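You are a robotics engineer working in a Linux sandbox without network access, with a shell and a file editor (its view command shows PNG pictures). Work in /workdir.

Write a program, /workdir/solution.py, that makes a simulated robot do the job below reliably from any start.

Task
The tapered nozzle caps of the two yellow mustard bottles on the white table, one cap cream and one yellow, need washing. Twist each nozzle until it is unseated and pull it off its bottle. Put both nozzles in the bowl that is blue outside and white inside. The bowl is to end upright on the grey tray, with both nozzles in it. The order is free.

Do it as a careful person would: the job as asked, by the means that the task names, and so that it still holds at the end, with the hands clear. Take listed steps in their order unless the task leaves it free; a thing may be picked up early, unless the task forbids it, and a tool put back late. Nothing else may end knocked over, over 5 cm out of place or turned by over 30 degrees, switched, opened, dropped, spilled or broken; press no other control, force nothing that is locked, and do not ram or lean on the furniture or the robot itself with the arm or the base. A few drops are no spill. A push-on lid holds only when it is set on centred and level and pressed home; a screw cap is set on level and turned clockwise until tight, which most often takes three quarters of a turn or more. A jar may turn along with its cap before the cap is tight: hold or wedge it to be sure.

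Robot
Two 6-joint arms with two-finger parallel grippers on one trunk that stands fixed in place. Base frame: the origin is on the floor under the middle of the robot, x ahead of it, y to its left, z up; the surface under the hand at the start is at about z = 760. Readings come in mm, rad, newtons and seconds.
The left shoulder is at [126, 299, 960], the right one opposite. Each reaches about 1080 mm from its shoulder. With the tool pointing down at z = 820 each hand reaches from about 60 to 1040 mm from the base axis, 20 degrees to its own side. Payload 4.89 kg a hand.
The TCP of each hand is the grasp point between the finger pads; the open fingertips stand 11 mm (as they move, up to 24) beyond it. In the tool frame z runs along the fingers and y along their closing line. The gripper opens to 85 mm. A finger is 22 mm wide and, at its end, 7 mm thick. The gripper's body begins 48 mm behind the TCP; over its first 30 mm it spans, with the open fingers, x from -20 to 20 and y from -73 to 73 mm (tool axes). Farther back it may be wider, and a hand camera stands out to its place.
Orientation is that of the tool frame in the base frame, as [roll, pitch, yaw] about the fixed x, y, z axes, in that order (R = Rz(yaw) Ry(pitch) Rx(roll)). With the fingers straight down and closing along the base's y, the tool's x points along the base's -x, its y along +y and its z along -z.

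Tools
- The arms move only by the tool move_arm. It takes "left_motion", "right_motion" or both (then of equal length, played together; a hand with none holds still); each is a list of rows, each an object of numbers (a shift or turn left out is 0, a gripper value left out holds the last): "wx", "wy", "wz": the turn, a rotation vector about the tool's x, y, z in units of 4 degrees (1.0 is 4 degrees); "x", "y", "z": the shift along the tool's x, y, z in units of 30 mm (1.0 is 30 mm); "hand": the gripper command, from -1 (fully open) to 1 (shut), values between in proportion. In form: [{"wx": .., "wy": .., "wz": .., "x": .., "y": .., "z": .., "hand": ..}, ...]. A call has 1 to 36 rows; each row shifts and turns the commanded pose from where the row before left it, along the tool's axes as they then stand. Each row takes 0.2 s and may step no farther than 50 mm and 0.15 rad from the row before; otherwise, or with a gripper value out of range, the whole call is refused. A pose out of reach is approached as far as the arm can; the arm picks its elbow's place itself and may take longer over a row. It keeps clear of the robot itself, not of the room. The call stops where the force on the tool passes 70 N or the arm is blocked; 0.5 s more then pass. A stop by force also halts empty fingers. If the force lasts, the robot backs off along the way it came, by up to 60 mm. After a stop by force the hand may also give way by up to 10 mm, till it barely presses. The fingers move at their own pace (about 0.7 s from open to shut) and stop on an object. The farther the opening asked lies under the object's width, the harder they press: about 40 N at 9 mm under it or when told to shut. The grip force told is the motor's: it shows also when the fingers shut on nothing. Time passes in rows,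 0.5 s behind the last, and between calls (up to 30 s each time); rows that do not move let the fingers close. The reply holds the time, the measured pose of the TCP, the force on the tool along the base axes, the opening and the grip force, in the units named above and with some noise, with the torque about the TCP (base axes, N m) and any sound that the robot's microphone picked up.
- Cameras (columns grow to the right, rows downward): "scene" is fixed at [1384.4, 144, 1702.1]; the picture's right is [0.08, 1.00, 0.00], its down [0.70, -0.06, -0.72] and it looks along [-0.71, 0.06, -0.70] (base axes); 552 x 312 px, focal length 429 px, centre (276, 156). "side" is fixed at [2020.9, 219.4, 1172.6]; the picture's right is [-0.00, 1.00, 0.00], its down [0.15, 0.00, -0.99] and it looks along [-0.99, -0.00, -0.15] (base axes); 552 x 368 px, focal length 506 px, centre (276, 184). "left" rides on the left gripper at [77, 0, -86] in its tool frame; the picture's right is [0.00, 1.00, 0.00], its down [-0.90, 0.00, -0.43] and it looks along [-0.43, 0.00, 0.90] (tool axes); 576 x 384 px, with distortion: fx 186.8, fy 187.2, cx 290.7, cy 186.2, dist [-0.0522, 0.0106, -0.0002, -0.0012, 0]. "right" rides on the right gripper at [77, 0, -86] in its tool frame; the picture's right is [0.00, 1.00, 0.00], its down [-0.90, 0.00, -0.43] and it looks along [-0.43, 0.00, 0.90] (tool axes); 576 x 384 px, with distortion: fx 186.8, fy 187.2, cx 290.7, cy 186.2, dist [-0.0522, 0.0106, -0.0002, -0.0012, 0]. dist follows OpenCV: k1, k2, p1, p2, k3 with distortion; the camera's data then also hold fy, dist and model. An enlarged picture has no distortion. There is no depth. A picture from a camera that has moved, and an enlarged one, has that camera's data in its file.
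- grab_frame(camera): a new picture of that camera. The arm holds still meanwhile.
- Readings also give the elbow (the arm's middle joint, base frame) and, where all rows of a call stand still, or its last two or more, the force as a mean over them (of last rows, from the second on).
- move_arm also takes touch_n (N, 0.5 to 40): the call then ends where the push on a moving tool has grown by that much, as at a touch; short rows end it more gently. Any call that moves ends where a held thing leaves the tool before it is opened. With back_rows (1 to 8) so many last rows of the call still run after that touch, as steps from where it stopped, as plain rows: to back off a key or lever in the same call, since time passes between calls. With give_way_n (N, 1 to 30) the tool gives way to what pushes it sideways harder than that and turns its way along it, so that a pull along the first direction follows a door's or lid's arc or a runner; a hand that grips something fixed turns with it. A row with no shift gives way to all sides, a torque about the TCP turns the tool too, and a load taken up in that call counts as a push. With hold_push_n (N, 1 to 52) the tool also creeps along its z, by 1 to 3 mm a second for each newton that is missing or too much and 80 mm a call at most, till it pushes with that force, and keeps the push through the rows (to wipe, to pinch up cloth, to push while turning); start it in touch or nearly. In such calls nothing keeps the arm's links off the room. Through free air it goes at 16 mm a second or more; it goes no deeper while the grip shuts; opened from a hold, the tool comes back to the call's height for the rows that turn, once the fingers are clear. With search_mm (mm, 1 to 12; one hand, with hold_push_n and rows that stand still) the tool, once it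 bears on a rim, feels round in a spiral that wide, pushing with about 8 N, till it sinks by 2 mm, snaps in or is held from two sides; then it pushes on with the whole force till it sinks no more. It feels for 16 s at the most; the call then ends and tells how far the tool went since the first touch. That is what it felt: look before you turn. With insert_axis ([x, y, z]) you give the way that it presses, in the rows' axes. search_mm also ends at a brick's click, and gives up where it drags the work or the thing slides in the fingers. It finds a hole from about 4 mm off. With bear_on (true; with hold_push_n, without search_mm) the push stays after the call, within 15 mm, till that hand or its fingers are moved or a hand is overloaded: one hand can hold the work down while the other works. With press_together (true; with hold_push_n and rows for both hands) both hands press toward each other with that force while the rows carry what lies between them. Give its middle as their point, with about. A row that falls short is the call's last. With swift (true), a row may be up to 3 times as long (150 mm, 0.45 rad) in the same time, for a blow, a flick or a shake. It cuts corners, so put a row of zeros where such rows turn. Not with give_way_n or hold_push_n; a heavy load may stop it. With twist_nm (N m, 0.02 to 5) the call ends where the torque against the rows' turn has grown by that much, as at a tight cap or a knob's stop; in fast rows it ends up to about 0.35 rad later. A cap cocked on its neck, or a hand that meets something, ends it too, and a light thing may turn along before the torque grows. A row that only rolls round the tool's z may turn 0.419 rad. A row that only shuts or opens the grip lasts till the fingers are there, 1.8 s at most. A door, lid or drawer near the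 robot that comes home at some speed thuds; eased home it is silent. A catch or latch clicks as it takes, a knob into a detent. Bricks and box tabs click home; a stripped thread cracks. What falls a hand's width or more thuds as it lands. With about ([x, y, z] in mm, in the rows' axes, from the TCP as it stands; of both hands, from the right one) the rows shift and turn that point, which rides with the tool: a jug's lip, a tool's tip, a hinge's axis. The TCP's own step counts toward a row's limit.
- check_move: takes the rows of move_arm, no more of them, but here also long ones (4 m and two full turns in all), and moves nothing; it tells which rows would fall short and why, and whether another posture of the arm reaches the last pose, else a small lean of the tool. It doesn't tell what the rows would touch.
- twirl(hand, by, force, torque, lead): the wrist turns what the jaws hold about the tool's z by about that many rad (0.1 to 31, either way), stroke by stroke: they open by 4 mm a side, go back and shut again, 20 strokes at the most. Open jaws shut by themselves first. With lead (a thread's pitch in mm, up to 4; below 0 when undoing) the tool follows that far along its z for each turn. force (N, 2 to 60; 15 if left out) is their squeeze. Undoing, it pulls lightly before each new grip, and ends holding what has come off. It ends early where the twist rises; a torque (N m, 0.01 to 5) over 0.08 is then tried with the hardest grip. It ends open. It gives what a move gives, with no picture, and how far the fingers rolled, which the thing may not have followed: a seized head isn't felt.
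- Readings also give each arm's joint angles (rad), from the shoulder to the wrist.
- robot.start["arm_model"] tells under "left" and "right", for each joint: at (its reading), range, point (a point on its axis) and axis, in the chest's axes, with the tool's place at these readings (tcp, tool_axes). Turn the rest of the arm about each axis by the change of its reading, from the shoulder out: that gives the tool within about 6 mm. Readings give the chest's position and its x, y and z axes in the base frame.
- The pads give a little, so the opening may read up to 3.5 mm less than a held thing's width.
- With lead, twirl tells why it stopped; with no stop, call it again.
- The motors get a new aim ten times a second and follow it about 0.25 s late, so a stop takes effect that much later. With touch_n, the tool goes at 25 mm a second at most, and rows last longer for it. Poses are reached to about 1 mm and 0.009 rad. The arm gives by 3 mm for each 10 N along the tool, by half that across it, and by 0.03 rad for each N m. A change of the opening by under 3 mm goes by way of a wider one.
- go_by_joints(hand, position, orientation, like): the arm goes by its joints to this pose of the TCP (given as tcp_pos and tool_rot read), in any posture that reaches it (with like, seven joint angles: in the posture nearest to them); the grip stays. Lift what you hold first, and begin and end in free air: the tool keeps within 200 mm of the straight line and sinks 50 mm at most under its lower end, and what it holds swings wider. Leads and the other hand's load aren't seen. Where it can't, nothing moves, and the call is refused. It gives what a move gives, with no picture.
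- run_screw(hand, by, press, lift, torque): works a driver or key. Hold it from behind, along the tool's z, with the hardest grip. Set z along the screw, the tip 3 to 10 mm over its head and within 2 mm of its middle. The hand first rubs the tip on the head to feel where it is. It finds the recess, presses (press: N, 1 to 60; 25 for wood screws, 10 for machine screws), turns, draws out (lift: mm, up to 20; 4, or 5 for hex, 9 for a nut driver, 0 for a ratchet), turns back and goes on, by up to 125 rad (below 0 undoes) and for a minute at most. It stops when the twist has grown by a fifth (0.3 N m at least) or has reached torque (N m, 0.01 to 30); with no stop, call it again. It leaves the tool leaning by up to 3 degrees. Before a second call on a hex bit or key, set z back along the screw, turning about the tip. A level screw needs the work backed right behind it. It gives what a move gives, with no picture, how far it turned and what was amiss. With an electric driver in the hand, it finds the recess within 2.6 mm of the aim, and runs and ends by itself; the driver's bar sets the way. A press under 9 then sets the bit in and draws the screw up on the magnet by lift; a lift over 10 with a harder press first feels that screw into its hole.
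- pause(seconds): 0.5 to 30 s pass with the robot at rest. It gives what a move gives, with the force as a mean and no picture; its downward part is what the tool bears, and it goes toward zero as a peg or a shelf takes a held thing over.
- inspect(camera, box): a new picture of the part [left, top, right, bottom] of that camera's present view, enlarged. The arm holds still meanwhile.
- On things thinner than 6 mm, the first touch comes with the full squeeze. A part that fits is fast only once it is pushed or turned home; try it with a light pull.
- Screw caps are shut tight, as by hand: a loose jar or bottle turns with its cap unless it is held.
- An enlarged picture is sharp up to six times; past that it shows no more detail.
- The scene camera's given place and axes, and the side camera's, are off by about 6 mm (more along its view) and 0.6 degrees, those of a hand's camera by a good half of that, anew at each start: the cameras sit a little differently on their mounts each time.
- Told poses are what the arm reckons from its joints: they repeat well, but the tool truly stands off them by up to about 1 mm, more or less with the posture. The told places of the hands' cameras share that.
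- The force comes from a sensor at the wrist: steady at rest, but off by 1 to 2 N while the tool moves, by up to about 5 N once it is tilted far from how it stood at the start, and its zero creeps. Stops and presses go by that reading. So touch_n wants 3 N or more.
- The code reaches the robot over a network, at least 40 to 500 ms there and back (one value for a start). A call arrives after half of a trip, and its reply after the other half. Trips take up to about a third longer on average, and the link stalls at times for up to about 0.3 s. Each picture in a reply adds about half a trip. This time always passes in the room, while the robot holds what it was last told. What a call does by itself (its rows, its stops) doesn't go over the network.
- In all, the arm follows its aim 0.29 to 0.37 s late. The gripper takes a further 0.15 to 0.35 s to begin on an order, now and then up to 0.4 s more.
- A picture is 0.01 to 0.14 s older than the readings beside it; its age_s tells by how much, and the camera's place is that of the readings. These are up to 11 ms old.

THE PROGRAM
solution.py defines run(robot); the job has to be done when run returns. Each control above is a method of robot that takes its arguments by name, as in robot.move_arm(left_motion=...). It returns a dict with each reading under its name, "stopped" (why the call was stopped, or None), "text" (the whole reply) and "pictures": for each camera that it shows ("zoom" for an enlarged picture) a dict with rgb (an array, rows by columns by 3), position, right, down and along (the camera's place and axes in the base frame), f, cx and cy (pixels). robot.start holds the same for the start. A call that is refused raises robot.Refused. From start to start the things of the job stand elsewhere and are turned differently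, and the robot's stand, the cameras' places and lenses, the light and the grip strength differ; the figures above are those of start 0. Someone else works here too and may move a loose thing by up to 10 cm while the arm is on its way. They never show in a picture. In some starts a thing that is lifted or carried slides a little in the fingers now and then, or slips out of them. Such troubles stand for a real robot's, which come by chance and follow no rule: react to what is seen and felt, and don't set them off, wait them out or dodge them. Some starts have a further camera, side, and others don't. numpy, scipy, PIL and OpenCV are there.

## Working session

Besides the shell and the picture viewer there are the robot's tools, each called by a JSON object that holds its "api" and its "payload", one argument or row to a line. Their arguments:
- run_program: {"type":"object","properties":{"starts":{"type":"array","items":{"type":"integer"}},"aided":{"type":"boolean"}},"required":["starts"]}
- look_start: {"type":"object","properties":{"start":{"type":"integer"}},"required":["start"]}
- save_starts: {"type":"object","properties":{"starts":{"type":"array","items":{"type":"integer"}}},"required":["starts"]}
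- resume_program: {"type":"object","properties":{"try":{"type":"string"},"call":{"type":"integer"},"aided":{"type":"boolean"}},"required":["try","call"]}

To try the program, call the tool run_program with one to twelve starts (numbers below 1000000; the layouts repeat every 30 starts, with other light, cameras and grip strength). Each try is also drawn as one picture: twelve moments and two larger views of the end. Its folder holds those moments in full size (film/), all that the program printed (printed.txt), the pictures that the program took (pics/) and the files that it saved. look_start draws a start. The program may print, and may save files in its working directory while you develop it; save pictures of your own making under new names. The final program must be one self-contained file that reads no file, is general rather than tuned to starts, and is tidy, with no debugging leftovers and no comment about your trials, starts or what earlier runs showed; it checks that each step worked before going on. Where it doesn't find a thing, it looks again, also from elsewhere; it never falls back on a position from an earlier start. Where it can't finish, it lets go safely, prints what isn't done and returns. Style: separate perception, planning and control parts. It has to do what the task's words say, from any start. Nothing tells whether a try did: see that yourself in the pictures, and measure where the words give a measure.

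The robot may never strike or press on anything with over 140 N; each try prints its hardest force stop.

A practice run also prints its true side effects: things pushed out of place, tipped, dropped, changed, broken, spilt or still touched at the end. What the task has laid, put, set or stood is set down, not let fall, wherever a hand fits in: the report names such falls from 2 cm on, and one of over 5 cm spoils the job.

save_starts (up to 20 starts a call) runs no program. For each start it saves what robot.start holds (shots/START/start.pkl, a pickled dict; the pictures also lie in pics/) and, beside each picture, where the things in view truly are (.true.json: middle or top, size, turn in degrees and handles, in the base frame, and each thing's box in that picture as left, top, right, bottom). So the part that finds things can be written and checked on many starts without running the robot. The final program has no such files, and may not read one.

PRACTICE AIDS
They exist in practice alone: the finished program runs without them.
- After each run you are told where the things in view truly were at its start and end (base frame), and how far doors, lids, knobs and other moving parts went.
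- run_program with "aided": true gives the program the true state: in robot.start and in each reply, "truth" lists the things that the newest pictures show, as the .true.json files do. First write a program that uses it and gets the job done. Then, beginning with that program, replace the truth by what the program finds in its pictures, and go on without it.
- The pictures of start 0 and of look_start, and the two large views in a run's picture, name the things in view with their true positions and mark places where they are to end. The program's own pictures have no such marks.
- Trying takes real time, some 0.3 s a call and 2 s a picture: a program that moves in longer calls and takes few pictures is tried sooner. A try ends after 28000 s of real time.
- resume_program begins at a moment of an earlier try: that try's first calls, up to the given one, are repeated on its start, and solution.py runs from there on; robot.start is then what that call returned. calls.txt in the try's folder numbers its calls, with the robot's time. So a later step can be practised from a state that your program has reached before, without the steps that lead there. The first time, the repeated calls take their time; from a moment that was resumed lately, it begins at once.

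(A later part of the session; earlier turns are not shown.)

View /workdir/dev/m1.png

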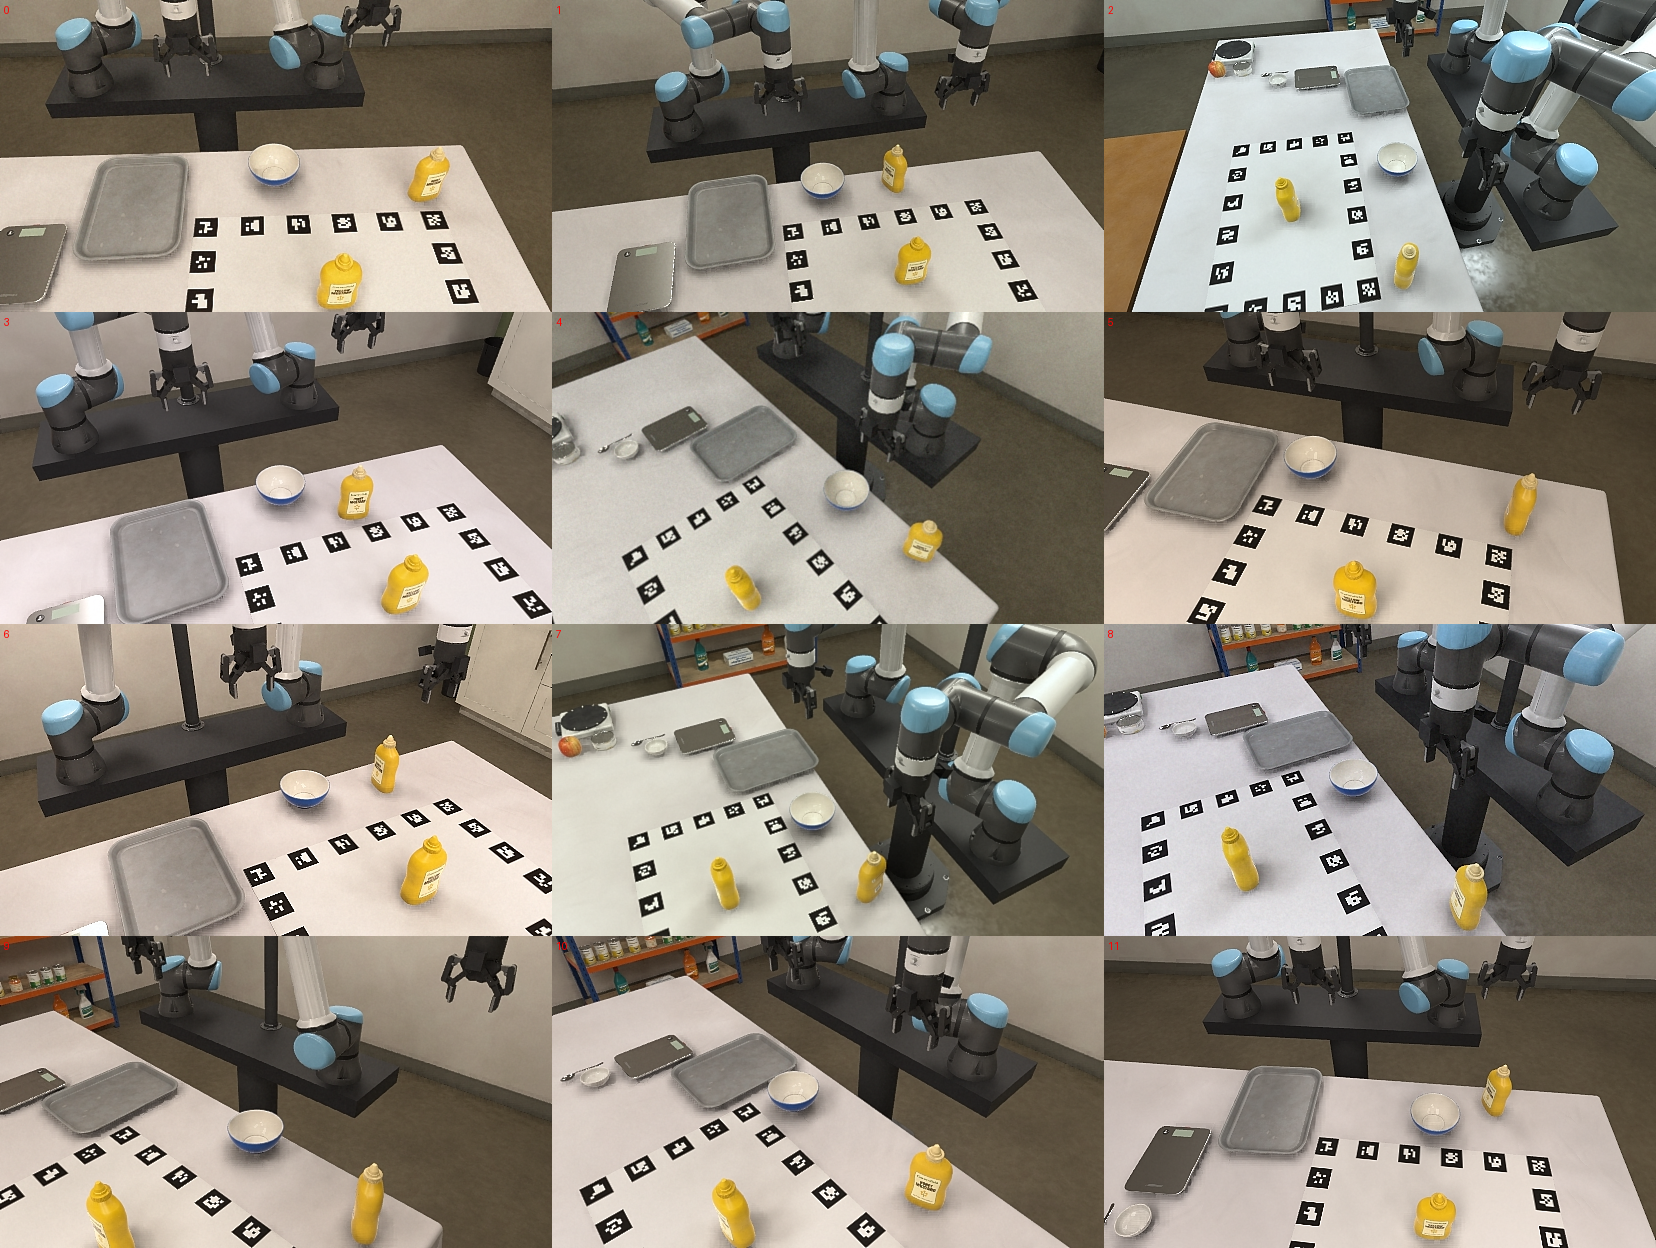

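View /workdir/dev/m2.png

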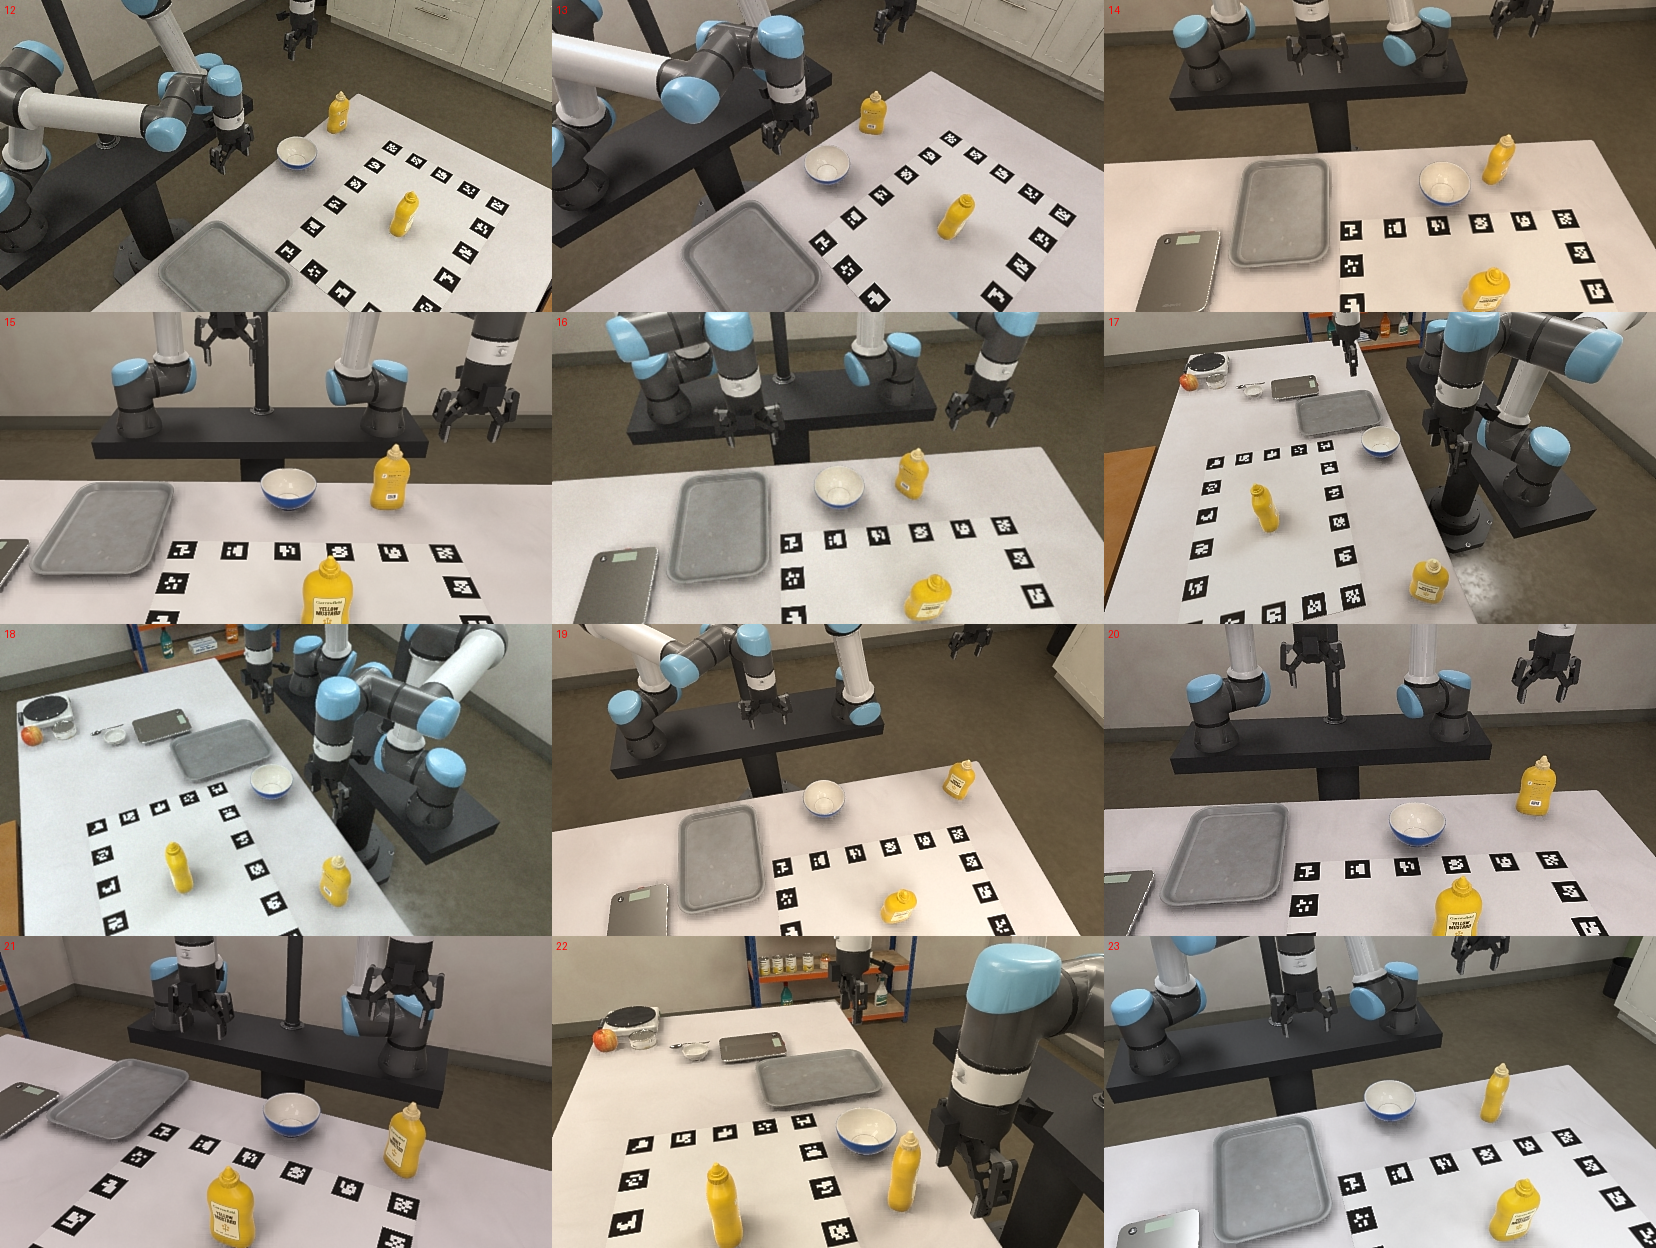

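View /workdir/dev/m3.png

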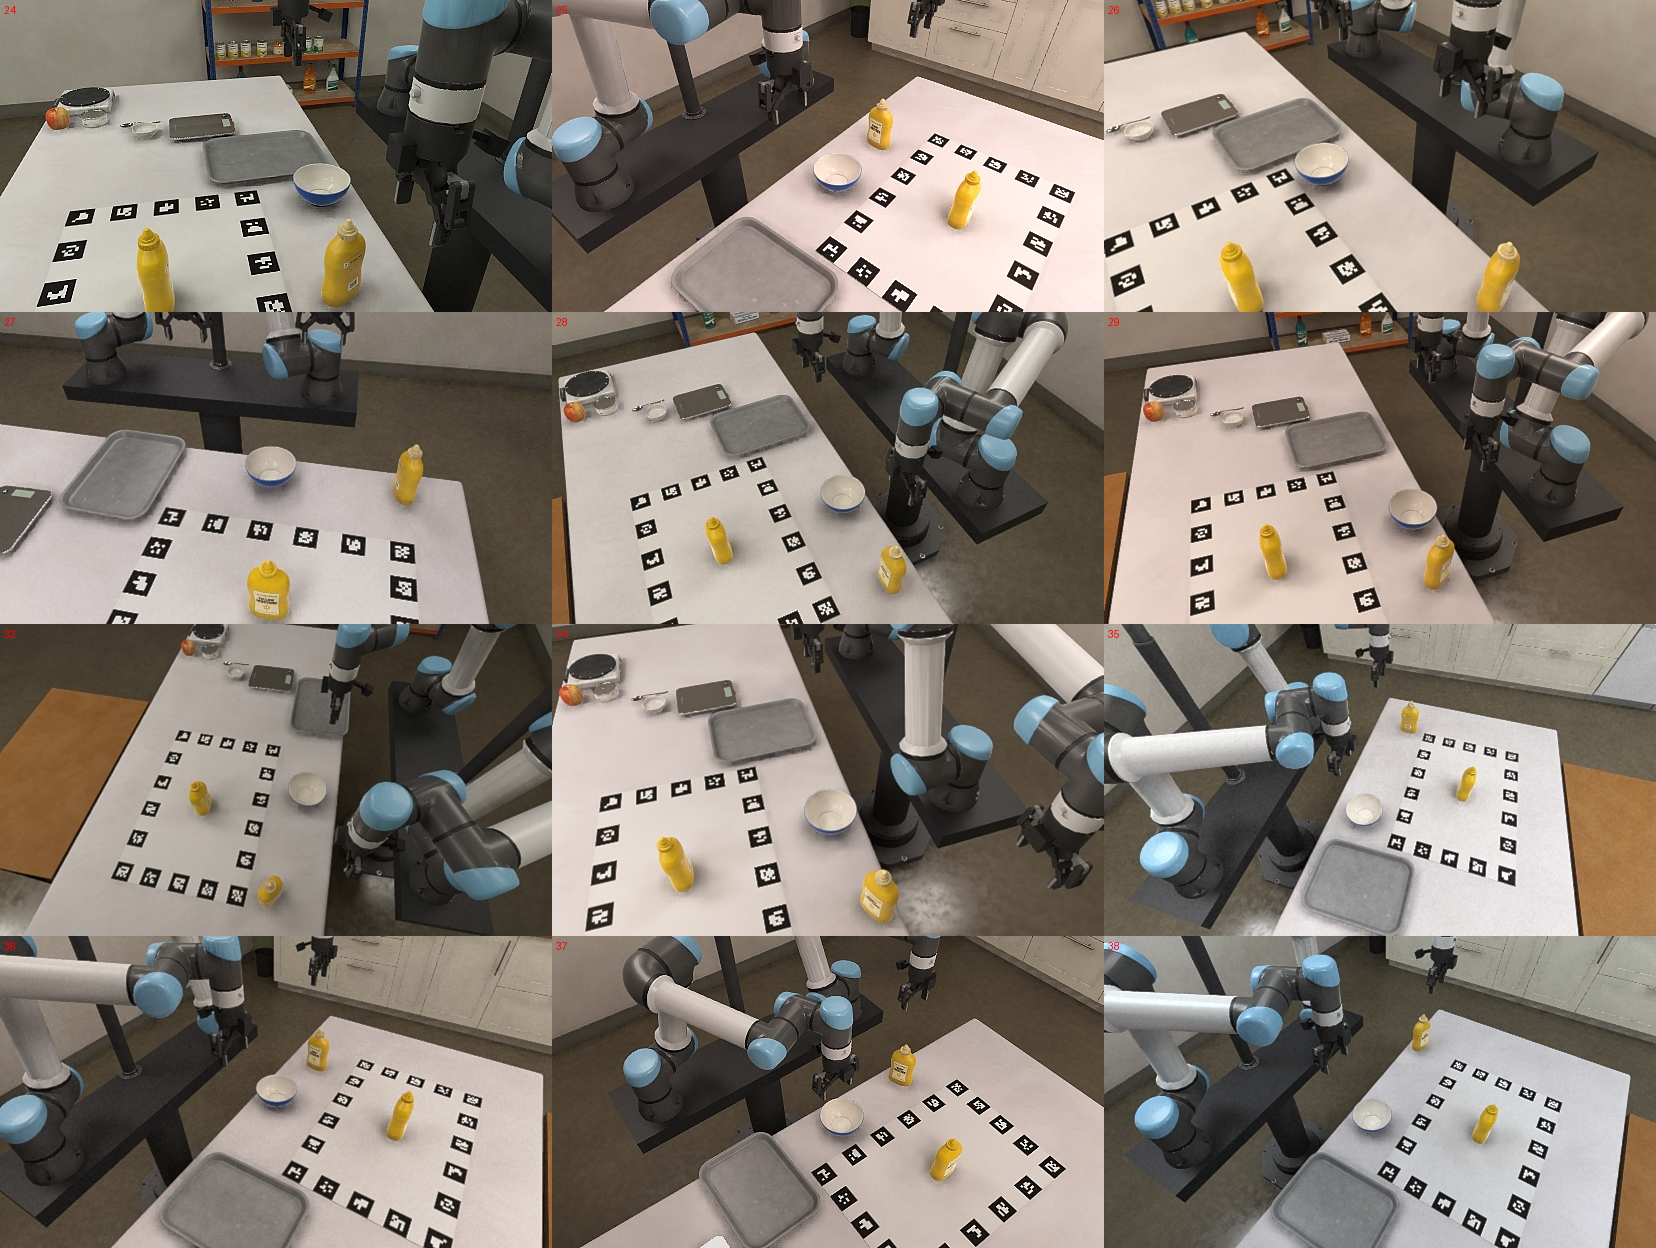

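```bash
cd /workdir; cat > dev/lib0.py <<'E'
import math, time, pickle
import numpy as np
import cv2
from scipy.spatial.transform import Rotation as Rot

def unit(v):
    v=np.asarray(v,float); return v/np.linalg.norm(v)
def rv(v): return Rot.from_rotvec(v).as_matrix()
def logr(R): return Rot.from_matrix(R).as_rotvec()
def rpy(a): return Rot.from_euler('xyz',a).as_matrix()
def tool_frame(azimuth,pitch,camera_below=False):
    z=np.array([math.cos(azimuth)*math.cos(pitch),math.sin(azimuth)*math.cos(pitch),-math.sin(pitch)])
    y=np.array([-math.sin(azimuth),math.cos(azimuth),0.])*(1 if camera_below else -1)
    return np.column_stack([np.cross(y,z),y,z])

class Bot:
    def __init__(s,robot):
        s.r=robot; s.last=robot.start
    def pose(s,h):
        return np.array(s.last[h+'_tcp_pos'],float), rpy(s.last[h+'_tool_rot'])
    def rows(s,h,way,step=40.,turn=0.13,hand=None):
        p,R=s.pose(h); out=[]
        for p1,R1 in way:
            p1=np.asarray(p1,float); w=logr(R.T@R1)
            n=max(1,math.ceil(np.linalg.norm(p1-p)/step),math.ceil(np.linalg.norm(w)/turn))
            d=(p1-p)/n
            for i in range(n):
                t=R.T@d/30; ww=np.degrees(w/n)/4
                row=dict(x=t[0],y=t[1],z=t[2],wx=ww[0],wy=ww[1],wz=ww[2])
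                if hand is not None: row['hand']=hand
                out.append({k:float(v) for k,v in row.items()}); R=R@rv(w/n)
            p=p1
        return out
    def call(s,name,**k):
        t=time.time(); r=getattr(s.r,name)(**k)
        if 'left_tcp_pos' in r: s.last=r
        return r
    def show(s,tag,h):
        r=s.last
        print(tag,'t',r['clock'],h,r[h+'_tcp_pos'],r[h+'_tool_rot'],'F',r[h+'_force'],'T',r[h+'_torque'],'w',r[h+'_width'],r[h+'_grasp_force'],'q',r[h+'_joint angles'],'STOP' if r['stopped'] else '',r['stopped'] or '')
    def move(s,h,way,step=40.,turn=0.13,hand=None,**k):
        rows=s.rows(h,way,step,turn,hand)
        for i in range(0,len(rows),36):
            r=s.call('move_arm',**{h+'_motion':rows[i:i+36]},**k)
            if r['stopped']: break
        s.show('move',h)
        return r
    def grip(s,h,v,**k):
        r=s.call('move_arm',**{h+'_motion':[dict(hand=v)]},**k); s.show('grip',h); return r
    def zoom(s,cam,pic,P,half):
        d=np.asarray(P,float)-pic['position']; z=d@pic['along']
        u=pic['cx']+pic['f']*(d@pic['right'])/z; v=pic['cy']+pic['f']*(d@pic['down'])/z
        r=half*pic['f']/z; H,W=pic['rgb'].shape[:2]
        return s.call('inspect',camera=cam,box=[int(max(0,u-r)),int(max(0,v-r)),int(min(W,u+r)),int(min(H,v+r))])
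def truth(r,name): return [t for t in r['truth'] if t['name']==name]
E
cat > dev/e1.py <<'E'

def run(robot):
    b=Bot(robot); st=robot.start
    print(st['truth'])
    hb=truth(st,'honey mustard bottle')[0]; mb=truth(st,'mustard bottle')[0]
    for t in (hb,mb):
        r=b.zoom('side',st['pictures']['side'],np.array(t['centre'])+[0,0,15],110)
        print(r['text']); print({k:(v if k!='rgb' else v.shape) for k,v in r['pictures']['zoom'].items()})
        b.zoom('side',st['pictures']['side'],np.array(t['centre'])+[0,0,85],45)
    b.zoom('side',st['pictures']['side'],truth(st,'cereal bowl')[0]['centre'],100)
    c=np.array(hb['centre'],float)
    D=tool_frame(0,math.pi/2,True)
    r=b.move('left',[([c[0],c[1],1060],D)])
    print(r['text'], list(r['pictures']), list(r))
    r=b.call('grab_frame',camera='left')
    r=b.move('left',[([c[0],c[1],980],D)])
    r=b.call('grab_frame',camera='left')
    r=b.move('left',[([c[0],c[1],915+18],D)],touch_n=5)
    r=b.call('grab_frame',camera='left')
    b.grip('left',1); print(b.last['text'])
    b.zoom('side',st['pictures']['side'],c+[0,0,150],150)
    for i in range(4):
        p,R=b.pose('left')
        b.move('left',[(p,rv([0,0,0.15])@R)],turn=0.05)
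        r=b.call('grab_frame',camera='side'); print([(t['name'],t['centre'],t['yaw']) for t in r['truth'] if 'centre' in t and abs(t['centre'][0]-c[0])<20])
    p,R=b.pose('left')
    b.move('left',[(p+[0,0,15],R)],step=5)
    r=b.call('pause',seconds=1); print(r['text'])
    r=b.call('grab_frame',camera='side'); print([(t['name'],t['centre'],t['yaw']) for t in r['truth'] if 'centre' in t and abs(t['centre'][0]-c[0])<20])
    b.move('left',[(p,R)],step=5)
    b.grip('left',-1)
    b.move('left',[(p+[0,0,100],R)])
    print(robot.check_move(left_motion=[dict(x=-20.0)]))
E
cat dev/lib0.py dev/e1.py > solution.py
```

```text
(no output)
```

{"api": "run_program", "payload": {
  "starts": [5],
  "aided": true
}}

```text
start 5: the program ran to its end; ended at 31 s after 28 calls; force stops 0; side effects: none; picture: runs/003_start5/film.png
truly, at the start (base frame, mm): honey mustard bottle middle [585.0, 573.0, 840.0], turned 178.0 degrees; nozzle cap middle [585.0, 573.0, 929.0], turned 178.0 degrees; bowl top [530.0, -7.0, 768.0], turned 80.0 degrees; mustard bottle middle [912.0, 229.0, 843.0], turned 90.0 degrees; nozzle cap middle [912.0, 229.0, 932.0], turned 90.0 degrees; cereal bowl middle [530.0, -7.0, 794.0], turned 80.0 degrees; object tray middle [600.0, -276.0, 771.0], turned 0.0 degrees
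truly, at the end (base frame, mm): honey mustard bottle middle [586.0, 573.0, 840.0], turned -147.0 degrees; nozzle cap middle [586.0, 573.0, 929.0], turned -147.0 degrees; bowl top [530.0, -7.0, 768.0], turned 80.0 degrees; mustard bottle middle [912.0, 229.0, 843.0], turned 90.0 degrees; nozzle cap middle [912.0, 229.0, 932.0], turned 90.0 degrees; cereal bowl middle [530.0, -7.0, 794.0], turned 80.0 degrees; object tray middle [600.0, -276.0, 771.0], turned 0.0 degrees
1, 0.201, 0.0, 1.866, 2.066, 1.573, 0.063]
left_elbow: [137.1, 456.9, 1376.0]
right_tcp_pos: [560.2, -12.3, 1086.5]
right_tool_rot: [3.14, 0.0, -3.141]
right_force: [-0.1, -0.2, 0.2]
right_mean force: [-0.23, -0.37, 0.23]
right_torque: [0.04, -0.02, 0.01]
right_width: 85.0
right_grasp_force: 0.0
right_joint angles: [0.475, 0.335, 0.0, 1.319, 1.655, 1.569, 0.475]
right_elbow: [181.2, -350.2, 1361.0]
chest position: [0.2, 0.0, 960.1]
chest axes: [[1.0, 0.0, -0.0001], [0.0, 1.0, -0.0001], [0.0001, 0.0001, 1.0]]
[('honey mustard bottle', [585.0, 573.0, 855.0], -147.0), ('nozzle cap', [585.0, 573.0, 943.0], -147.0), ('object tray', [600.0, -276.0, 771.0], 0.0)]
move t 27.5 left [584.6, 573.3, 933.0] [3.14, 0.0, -2.548] F [-0.1, 0.0, -4.1] T [-0.02, 0.01, -0.02] w 36.7 53.8 q [-0.531, 0.22, 0.0, 1.885, 2.105, 1.573, 0.063]  
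grip t 29.4 left [585.4, 573.8, 932.3] [3.14, 0.0, -2.548] F [-0.5, 0.2, -0.2] T [-0.02, -0.07, -0.01] w 84.6 0.2 q [-0.531, 0.223, 0.0, 1.883, 2.105, 1.573, 0.063]  
move t 31.0 left [584.6, 572.7, 1033.1] [3.14, 0.0, -2.548] F [-0.2, 0.2, -0.3] T [-0.03, -0.02, -0.02] w 84.6 0.0 q [-0.531, 0.124, 0.0, 1.723, 1.847, 1.573, 0.063]  
{'stopped': None, 'text': 'left hand would fall short: row 1 (row 1: joint 3 at its end (1 is at the shoulder); short by 271.0 mm and 0.0 rad; no clear posture reaches the last pose from here)', 'left hand would fall short': 'row 1 (row 1: joint 3 at its end (1 is at the shoulder); short by 271.0 mm and 0.0 rad; no clear posture reaches the last pose from here)', 'truth': [{'name': 'honey mustard bottle', 'centre': [586.0, 573.0, 840.0], 'size': [91.0, 55.0, 160.0], 'yaw': -147.0, 'tilt': 0, 'foot_top_z': [760.0, 920.0]}, {'name': 'nozzle cap', 'centre': [586.0, 573.0, 929.0], 'size': [37.0, 37.0, 34.0], 'yaw': -147.0, 'tilt': 0, 'foot_top_z': [911.0, 946.0]}, {'name': 'bowl', 'top': [530.0, -7.0, 768.0], 'size': [54.0, 54.0], 'yaw': 80.0}, {'name': 'mustard bottle', 'centre': [912.0, 229.0, 843.0], 'size': [91.0, 55.0, 160.0], 'yaw': 90.0, 'tilt': 0, 'foot_top_z': [763.0, 923.0]}, {'name': 'nozzle cap', 'centre': [912.0, 229.0, 932.0], 'size': [37.0, 37.0, 34.0], 'yaw': 90.0, 'tilt': 0, 'foot_top_z': [914.0, 949.0]}, {'name': 'cereal bowl', 'centre': [530.0, -7.0, 794.0], 'size': [150.0, 148.0, 68.0], 'yaw': 80.0, 'tilt': 0, 'foot_top_z': [760.0, 828.0]}, {'name': 'object tray', 'centre': [600.0, -276.0, 771.0], 'size': [360.0, 270.0, 22.0], 'yaw': 0.0, 'tilt': 0, 'foot_top_z': [760.0, 782.0]}], 'pictures': {}}
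```

```bash
cd /workdir/runs/003_start5; ls . pics film; cat calls.txt; grep -v -E '^(right_|chest|left_)' printed.txt | cut -c1-420
```

```text
.:
calls.txt
film
film.png
pics
printed.txt
solution.py

film:
00_0s.png
01_7s.png
02_7s.png
03_14s.png
04_14s.png
05_20s.png
06_20s.png
07_25s.png
08_25s.png
09_31s.png
10_31s.png
11_31s.png

pics:
000_left.json
000_left.png
000_right.json
000_right.png
000_scene.json
000_scene.png
000_side.json
000_side.png
001_zoom.json
001_zoom.png
002_zoom.json
002_zoom.png
003_zoom.json
003_zoom.png
004_zoom.json
004_zoom.png
005_zoom.json
005_zoom.png
007_left.json
007_left.png
010_left.json
010_left.png
012_left.json
012_left.png
015_zoom.json
015_zoom.png
017_side.json
017_side.png
019_side.json
019_side.png
022_side.json
022_side.png
024_side.json
024_side.png
028_side.json
028_side.png
1 0.2 s inspect
2 0.7 s inspect
3 1.2 s inspect
4 1.7 s inspect
5 2.2 s inspect
6 4.7 s move_arm
7 4.9 s grab_frame
8 7.5 s move_arm
9 7.8 s grab_frame
10 10.8 s move_arm
11 11.1 s grab_frame
12 13.7 s move_arm
13 14.0 s inspect
14 15.7 s move_arm
15 16.0 s grab_frame
16 17.6 s move_arm
17 17.9 s grab_frame
18 19.7 s move_arm
19 20.1 s grab_frame
20 21.7 s move_arm
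21 22.0 s grab_frame
22 23.6 s move_arm
23 25.4 s pause
24 25.8 s grab_frame
25 27.5 s move_arm
26 29.4 s move_arm
27 31.0 s move_arm
28 31.3 s check_move
[{'name': 'honey mustard bottle', 'centre': [585.0, 573.0, 840.0], 'size': [91.0, 55.0, 160.0], 'yaw': 178.0, 'tilt': 0, 'foot_top_z': [760.0, 920.0]}, {'name': 'nozzle cap', 'centre': [585.0, 573.0, 929.0], 'size': [37.0, 37.0, 34.0], 'yaw': 178.0, 'tilt': 0, 'foot_top_z': [911.0, 946.0]}, {'name': 'bowl', 'top': [530.0, -7.0, 768.0], 'size': [54.0, 54.0], 'yaw': 80.0}, {'name': 'mustard bottle', 'centre': [912.0, 2
7.22 times; it has an f, cx and cy of its own
{'position': array([ 314.1, -807.5, 1347.1]), 'right': array([ 0.9604, -0.2785,  0.    ]), 'down': array([-0.141 , -0.4864, -0.8623]), 'along': array([ 0.2402,  0.8282, -0.5064]), 'f': 2440.4, 'cx': 488.9, 'cy': 663.8, 'age_s': 0.121, 'rgb': (368, 552, 3)}
6.24 times; it has an f, cx and cy of its own
{'position': array([ 314.1, -807.5, 1347.1]), 'right': array([ 0.9604, -0.2785,  0.    ]), 'down': array([-0.141 , -0.4864, -0.8623]), 'along': array([ 0.2402,  0.8282, -0.5064]), 'f': 2109.5, 'cx': -204.3, 'cy': 467.8, 'age_s': 0.096, 'rgb': (368, 552, 3)}
move t 4.7 left [584.0, 572.7, 1060.7] [3.14, 0.0, -3.14] F [-0.1, 0.2, -0.1] T [-0.03, 0.0, -0.01] w 85.0 0.3 q [-0.531, 0.106, 0.0, 1.67, 1.777, 1.571, -0.531]  
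clock: 4.7
left joints allow a turn about the tool's z of: [2.443, -3.491]
move t 7.5 left [586.1, 572.9, 979.8] [3.14, 0.0, -3.14] F [-0.1, 0.6, -0.3] T [-0.09, 0.0, -0.01] w 85.0 0.0 q [-0.529, 0.171, 0.0, 1.813, 1.984, 1.571, -0.529]  
move t 10.8 left [584.4, 573.5, 932.6] [3.142, 0.0, -3.14] F [-0.4, -0.3, 0.3] T [0.05, -0.05, -0.01] w 85.0 0.1 q [-0.532, 0.22, 0.0, 1.887, 2.107, 1.571, -0.531]  
grip t 13.7 left [584.4, 573.5, 932.9] [3.14, 0.0, 3.138] F [-0.2, -0.2, 0.6] T [0.05, -0.01, -0.04] w 36.7 53.6 q [-0.532, 0.22, 0.0, 1.887, 2.107, 1.573, -0.536]  
clock: 13.7
left joints allow a turn about the tool's z of: [2.443, -3.491]
move t 15.7 left [584.4, 573.4, 932.9] [3.14, 0.0, -2.999] F [-0.5, 0.0, 0.6] T [0.0, -0.04, -0.08] w 36.7 53.7 q [-0.532, 0.22, 0.0, 1.887, 2.107, 1.573, -0.389]  
[('honey mustard bottle', [585.0, 573.0, 840.0], -173.0), ('nozzle cap', [585.0, 573.0, 929.0], -173.0), ('object tray', [600.0, -276.0, 771.0], 0.0)]
move t 17.6 left [584.4, 573.4, 932.9] [3.14, 0.0, -2.85] F [0.3, 0.2, 0.3] T [-0.03, 0.05, -0.04] w 36.7 53.3 q [-0.532, 0.22, 0.0, 1.887, 2.107, 1.573, -0.241]  
[('honey mustard bottle', [585.0, 573.0, 840.0], -165.0), ('nozzle cap', [585.0, 573.0, 929.0], -165.0), ('object tray', [600.0, -276.0, 771.0], 0.0)]
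move t 19.7 left [584.4, 573.3, 932.9] [3.14, 0.0, -2.698] F [0.1, 0.4, 0.2] T [-0.04, 0.03, -0.06] w 36.7 53.9 q [-0.532, 0.22, 0.0, 1.887, 2.107, 1.573, -0.087]  
[('honey mustard bottle', [585.0, 573.0, 840.0], -156.0), ('nozzle cap', [585.0, 573.0, 929.0], -156.0), ('object tray', [600.0, -276.0, 771.0], 0.0)]
move t 21.7 left [584.8, 573.3, 932.9] [3.14, 0.0, -2.548] F [-0.6, -0.6, -0.2] T [0.08, -0.12, -0.05] w 36.7 54.0 q [-0.531, 0.22, 0.0, 1.885, 2.107, 1.573, 0.061]  
[('honey mustard bottle', [585.0, 573.0, 840.0], -147.0), ('nozzle cap', [585.0, 573.0, 929.0], -147.0), ('object tray', [600.0, -276.0, 771.0], 0.0)]
move t 23.6 left [584.6, 573.4, 948.0] [3.14, 0.0, -2.548] F [0.0, -0.1, -4.4] T [0.01, 0.01, -0.02] w 36.7 53.4 q [-0.531, 0.201, 0.0, 1.866, 2.066, 1.573, 0.063]  
clock: 25.4
[('honey mustard bottle', [585.0, 573.0, 855.0], -147.0), ('nozzle cap', [585.0, 573.0, 943.0], -147.0), ('object tray', [600.0, -276.0, 771.0], 0.0)]
move t 27.5 left [584.6, 573.3, 933.0] [3.14, 0.0, -2.548] F [-0.1, 0.0, -4.1] T [-0.02, 0.01, -0.02] w 36.7 53.8 q [-0.531, 0.22, 0.0, 1.885, 2.105, 1.573, 0.063]  
grip t 29.4 left [585.4, 573.8, 932.3] [3.14, 0.0, -2.548] F [-0.5, 0.2, -0.2] T [-0.02, -0.07, -0.01] w 84.6 0.2 q [-0.531, 0.223, 0.0, 1.883, 2.105, 1.573, 0.063]  
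move t 31.0 left [584.6, 572.7, 1033.1] [3.14, 0.0, -2.548] F [-0.2, 0.2, -0.3] T [-0.03, -0.02, -0.02] w 84.6 0.0 q [-0.531, 0.124, 0.0, 1.723, 1.847, 1.573, 0.063]  
{'stopped': None, 'text': 'left hand would fall short: row 1 (row 1: joint 3 at its end (1 is at the shoulder); short by 271.0 mm and 0.0 rad; no clear posture reaches the last pose from here)', 'left hand would fall short': 'row 1 (row 1: joint 3 at its end (1 is at the shoulder); short by 271.0 mm and 0.0 rad; no clear posture reaches the last pose from here)', 'truth': [{'name': 'honey mustard bottle', 'centre': [
```

View /workdir/runs/003_start5/film.png

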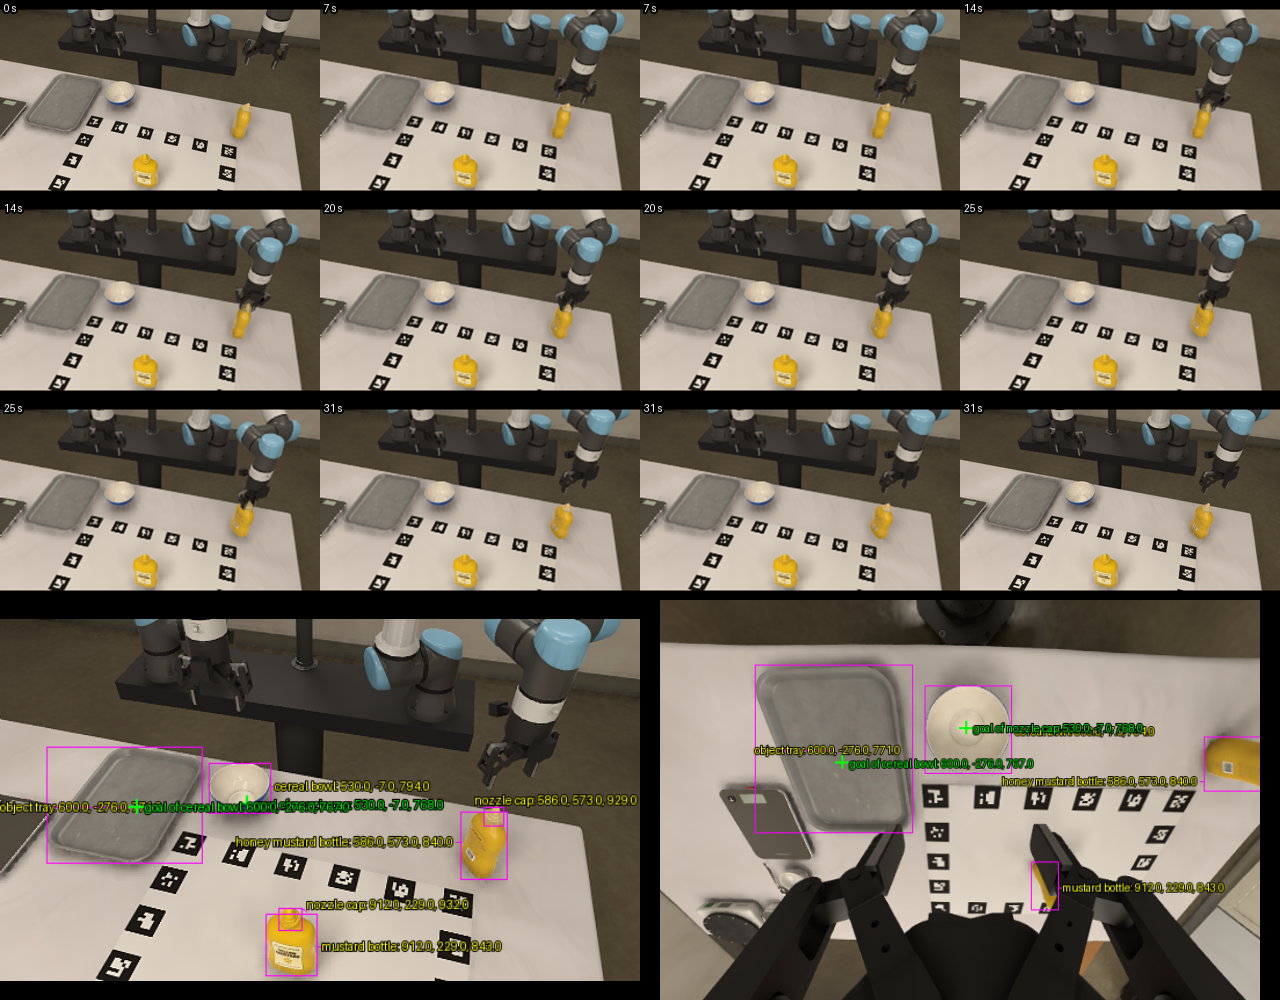

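```bash
cd /workdir; cat > dev/tile.py <<'E'
import sys
from PIL import Image, ImageDraw
out=sys.argv[1]; n=int(sys.argv[2]); fs=sys.argv[3:]
ims=[Image.open(f).convert('RGB') for f in fs]
w=max(i.size[0] for i in ims); h=max(i.size[1] for i in ims)
M=Image.new('RGB',(w*n,h*((len(ims)+n-1)//n)))
for i,(f,im) in enumerate(zip(fs,ims)):
    ImageDraw.Draw(im).text((4,4),'/'.join(f.split('/')[-3::2]),fill=(255,0,0))
    M.paste(im,((i%n)*w,(i//n)*h))
M.save(out)
E
P=runs/003_start5/pics; python3 dev/tile.py dev/t.png 3 $P/00[1-5]_zoom.png $P/015_zoom.png $P/007_left.png $P/010_left.png $P/012_left.png; cat $P/002_zoom.json
```

```text
{"position": [314.1, -807.5, 1347.1], "right": [0.9604, -0.2785, 0.0], "down": [-0.141, -0.4864, -0.8623], "along": [0.2402, 0.8282, -0.5064], "f": 5411.2, "cx": 756.0, "cy": 1504.0, "age_s": 0.125}
```

View /workdir/dev/t.png

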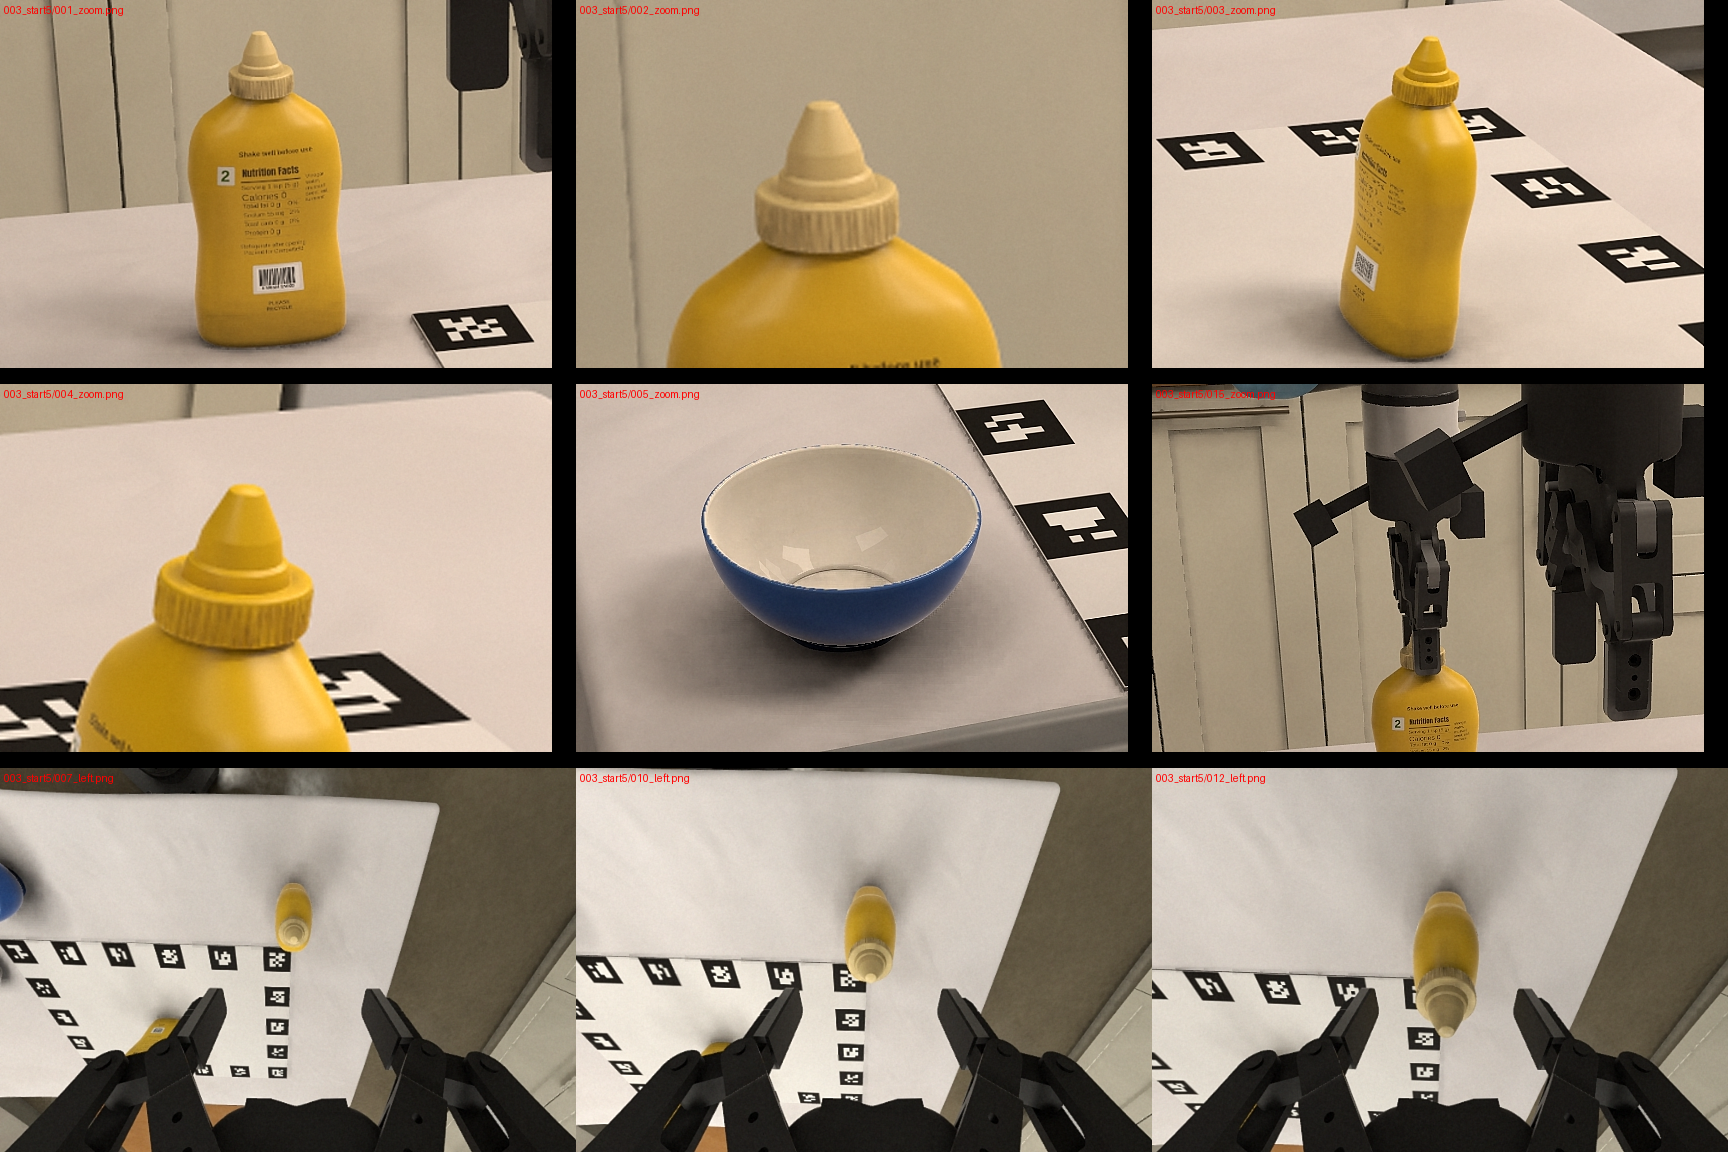

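```bash
cd /workdir; cat > dev/k0.py <<'E'
import pickle, numpy as np
exec(open('dev/lib0.py').read())
np.set_printoptions(precision=3,suppress=True,linewidth=160)
for s in (0,9):
  d=pickle.load(open(f'shots/{s}/start.pkl','rb'))
  for h in ('left','right'):
    m=d['arm_model'][h]
    R=np.eye(3); t=np.zeros(3)
    print(h)
    for a,p,q in zip(m['axis'],m['point'],m['at']):
        a=np.array(a);p=np.array(p)
        if not a.any(): continue
        print(R@a, R@p+t)
        Ri=rv(-q*unit(a)); t=R@(p-Ri@p)+t; R=R@Ri
    print(R@m['tcp']+t); print((R@np.array(m['tool_axes']).T).T)
E
python3 dev/k0.py
```

```text
left
[ 0.  0. -1.] [ 60. 420.   0.]
[0. 1. 0.] [ 60.017 282.035   0.   ]
[0. 1. 0.] [ 59.999 413.008 425.011]
[-0. -1. -0.] [ 60.015 412.982 817.023]
[ 1.  0. -0.] [ 59.979 285.982 817.023]
[-0.  1. -0.] [160.034 185.974 816.973]
[160.042  43.974 817.028]
[[-1. -0. -0.]
 [ 0. -0. -1.]
 [ 0. -1.  0.]]
right
[0. 0. 1.] [  60. -420.    0.]
[-0.  1.  0.] [  59.97  -281.966    0.   ]
[-0.  1. -0.] [  60.008 -412.977  425.   ]
[ 0. -1.  0.] [  60.008 -413.015  817.035]
[-1. -0.  0.] [  59.969 -286.026  817.035]
[-0.  1. -0.] [ 159.977 -186.052  817.076]
[159.95  -43.952 817.074]
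[[-1. -0.  0.]
 [ 0.  0.  1.]
 [-0.  1. -0.]]
left
[ 0.  0. -1.] [ 60. 420.   0.]
[0. 1. 0.] [ 59.953 281.998   0.   ]
[ 0.  1. -0.] [ 60.055 412.971 424.931]
[-0. -1. -0.] [ 59.963 412.953 816.94 ]
[ 1. -0. -0.] [ 59.933 286.006 816.94 ]
[0. 1. 0.] [159.929 185.979 816.937]
[159.88   43.879 816.958]
[[-1.  0. -0.]
 [-0.  0. -1.]
 [-0. -1. -0.]]
right
[0. 0. 1.] [  60. -420.    0.]
[-0.  1.  0.] [  60.052 -281.984    0.   ]
[-0.  1. -0.] [  60.003 -413.05   424.958]
[ 0. -1.  0.] [  59.983 -413.028  816.973]
[-1. -0. -0.] [  59.896 -286.023  816.973]
[-0.  1. -0.] [ 159.932 -186.064  816.983]
[159.855 -43.964 816.946]
[[-1. -0. -0.]
 [-0.  0.  1.]
 [-0.  1. -0.]]
```

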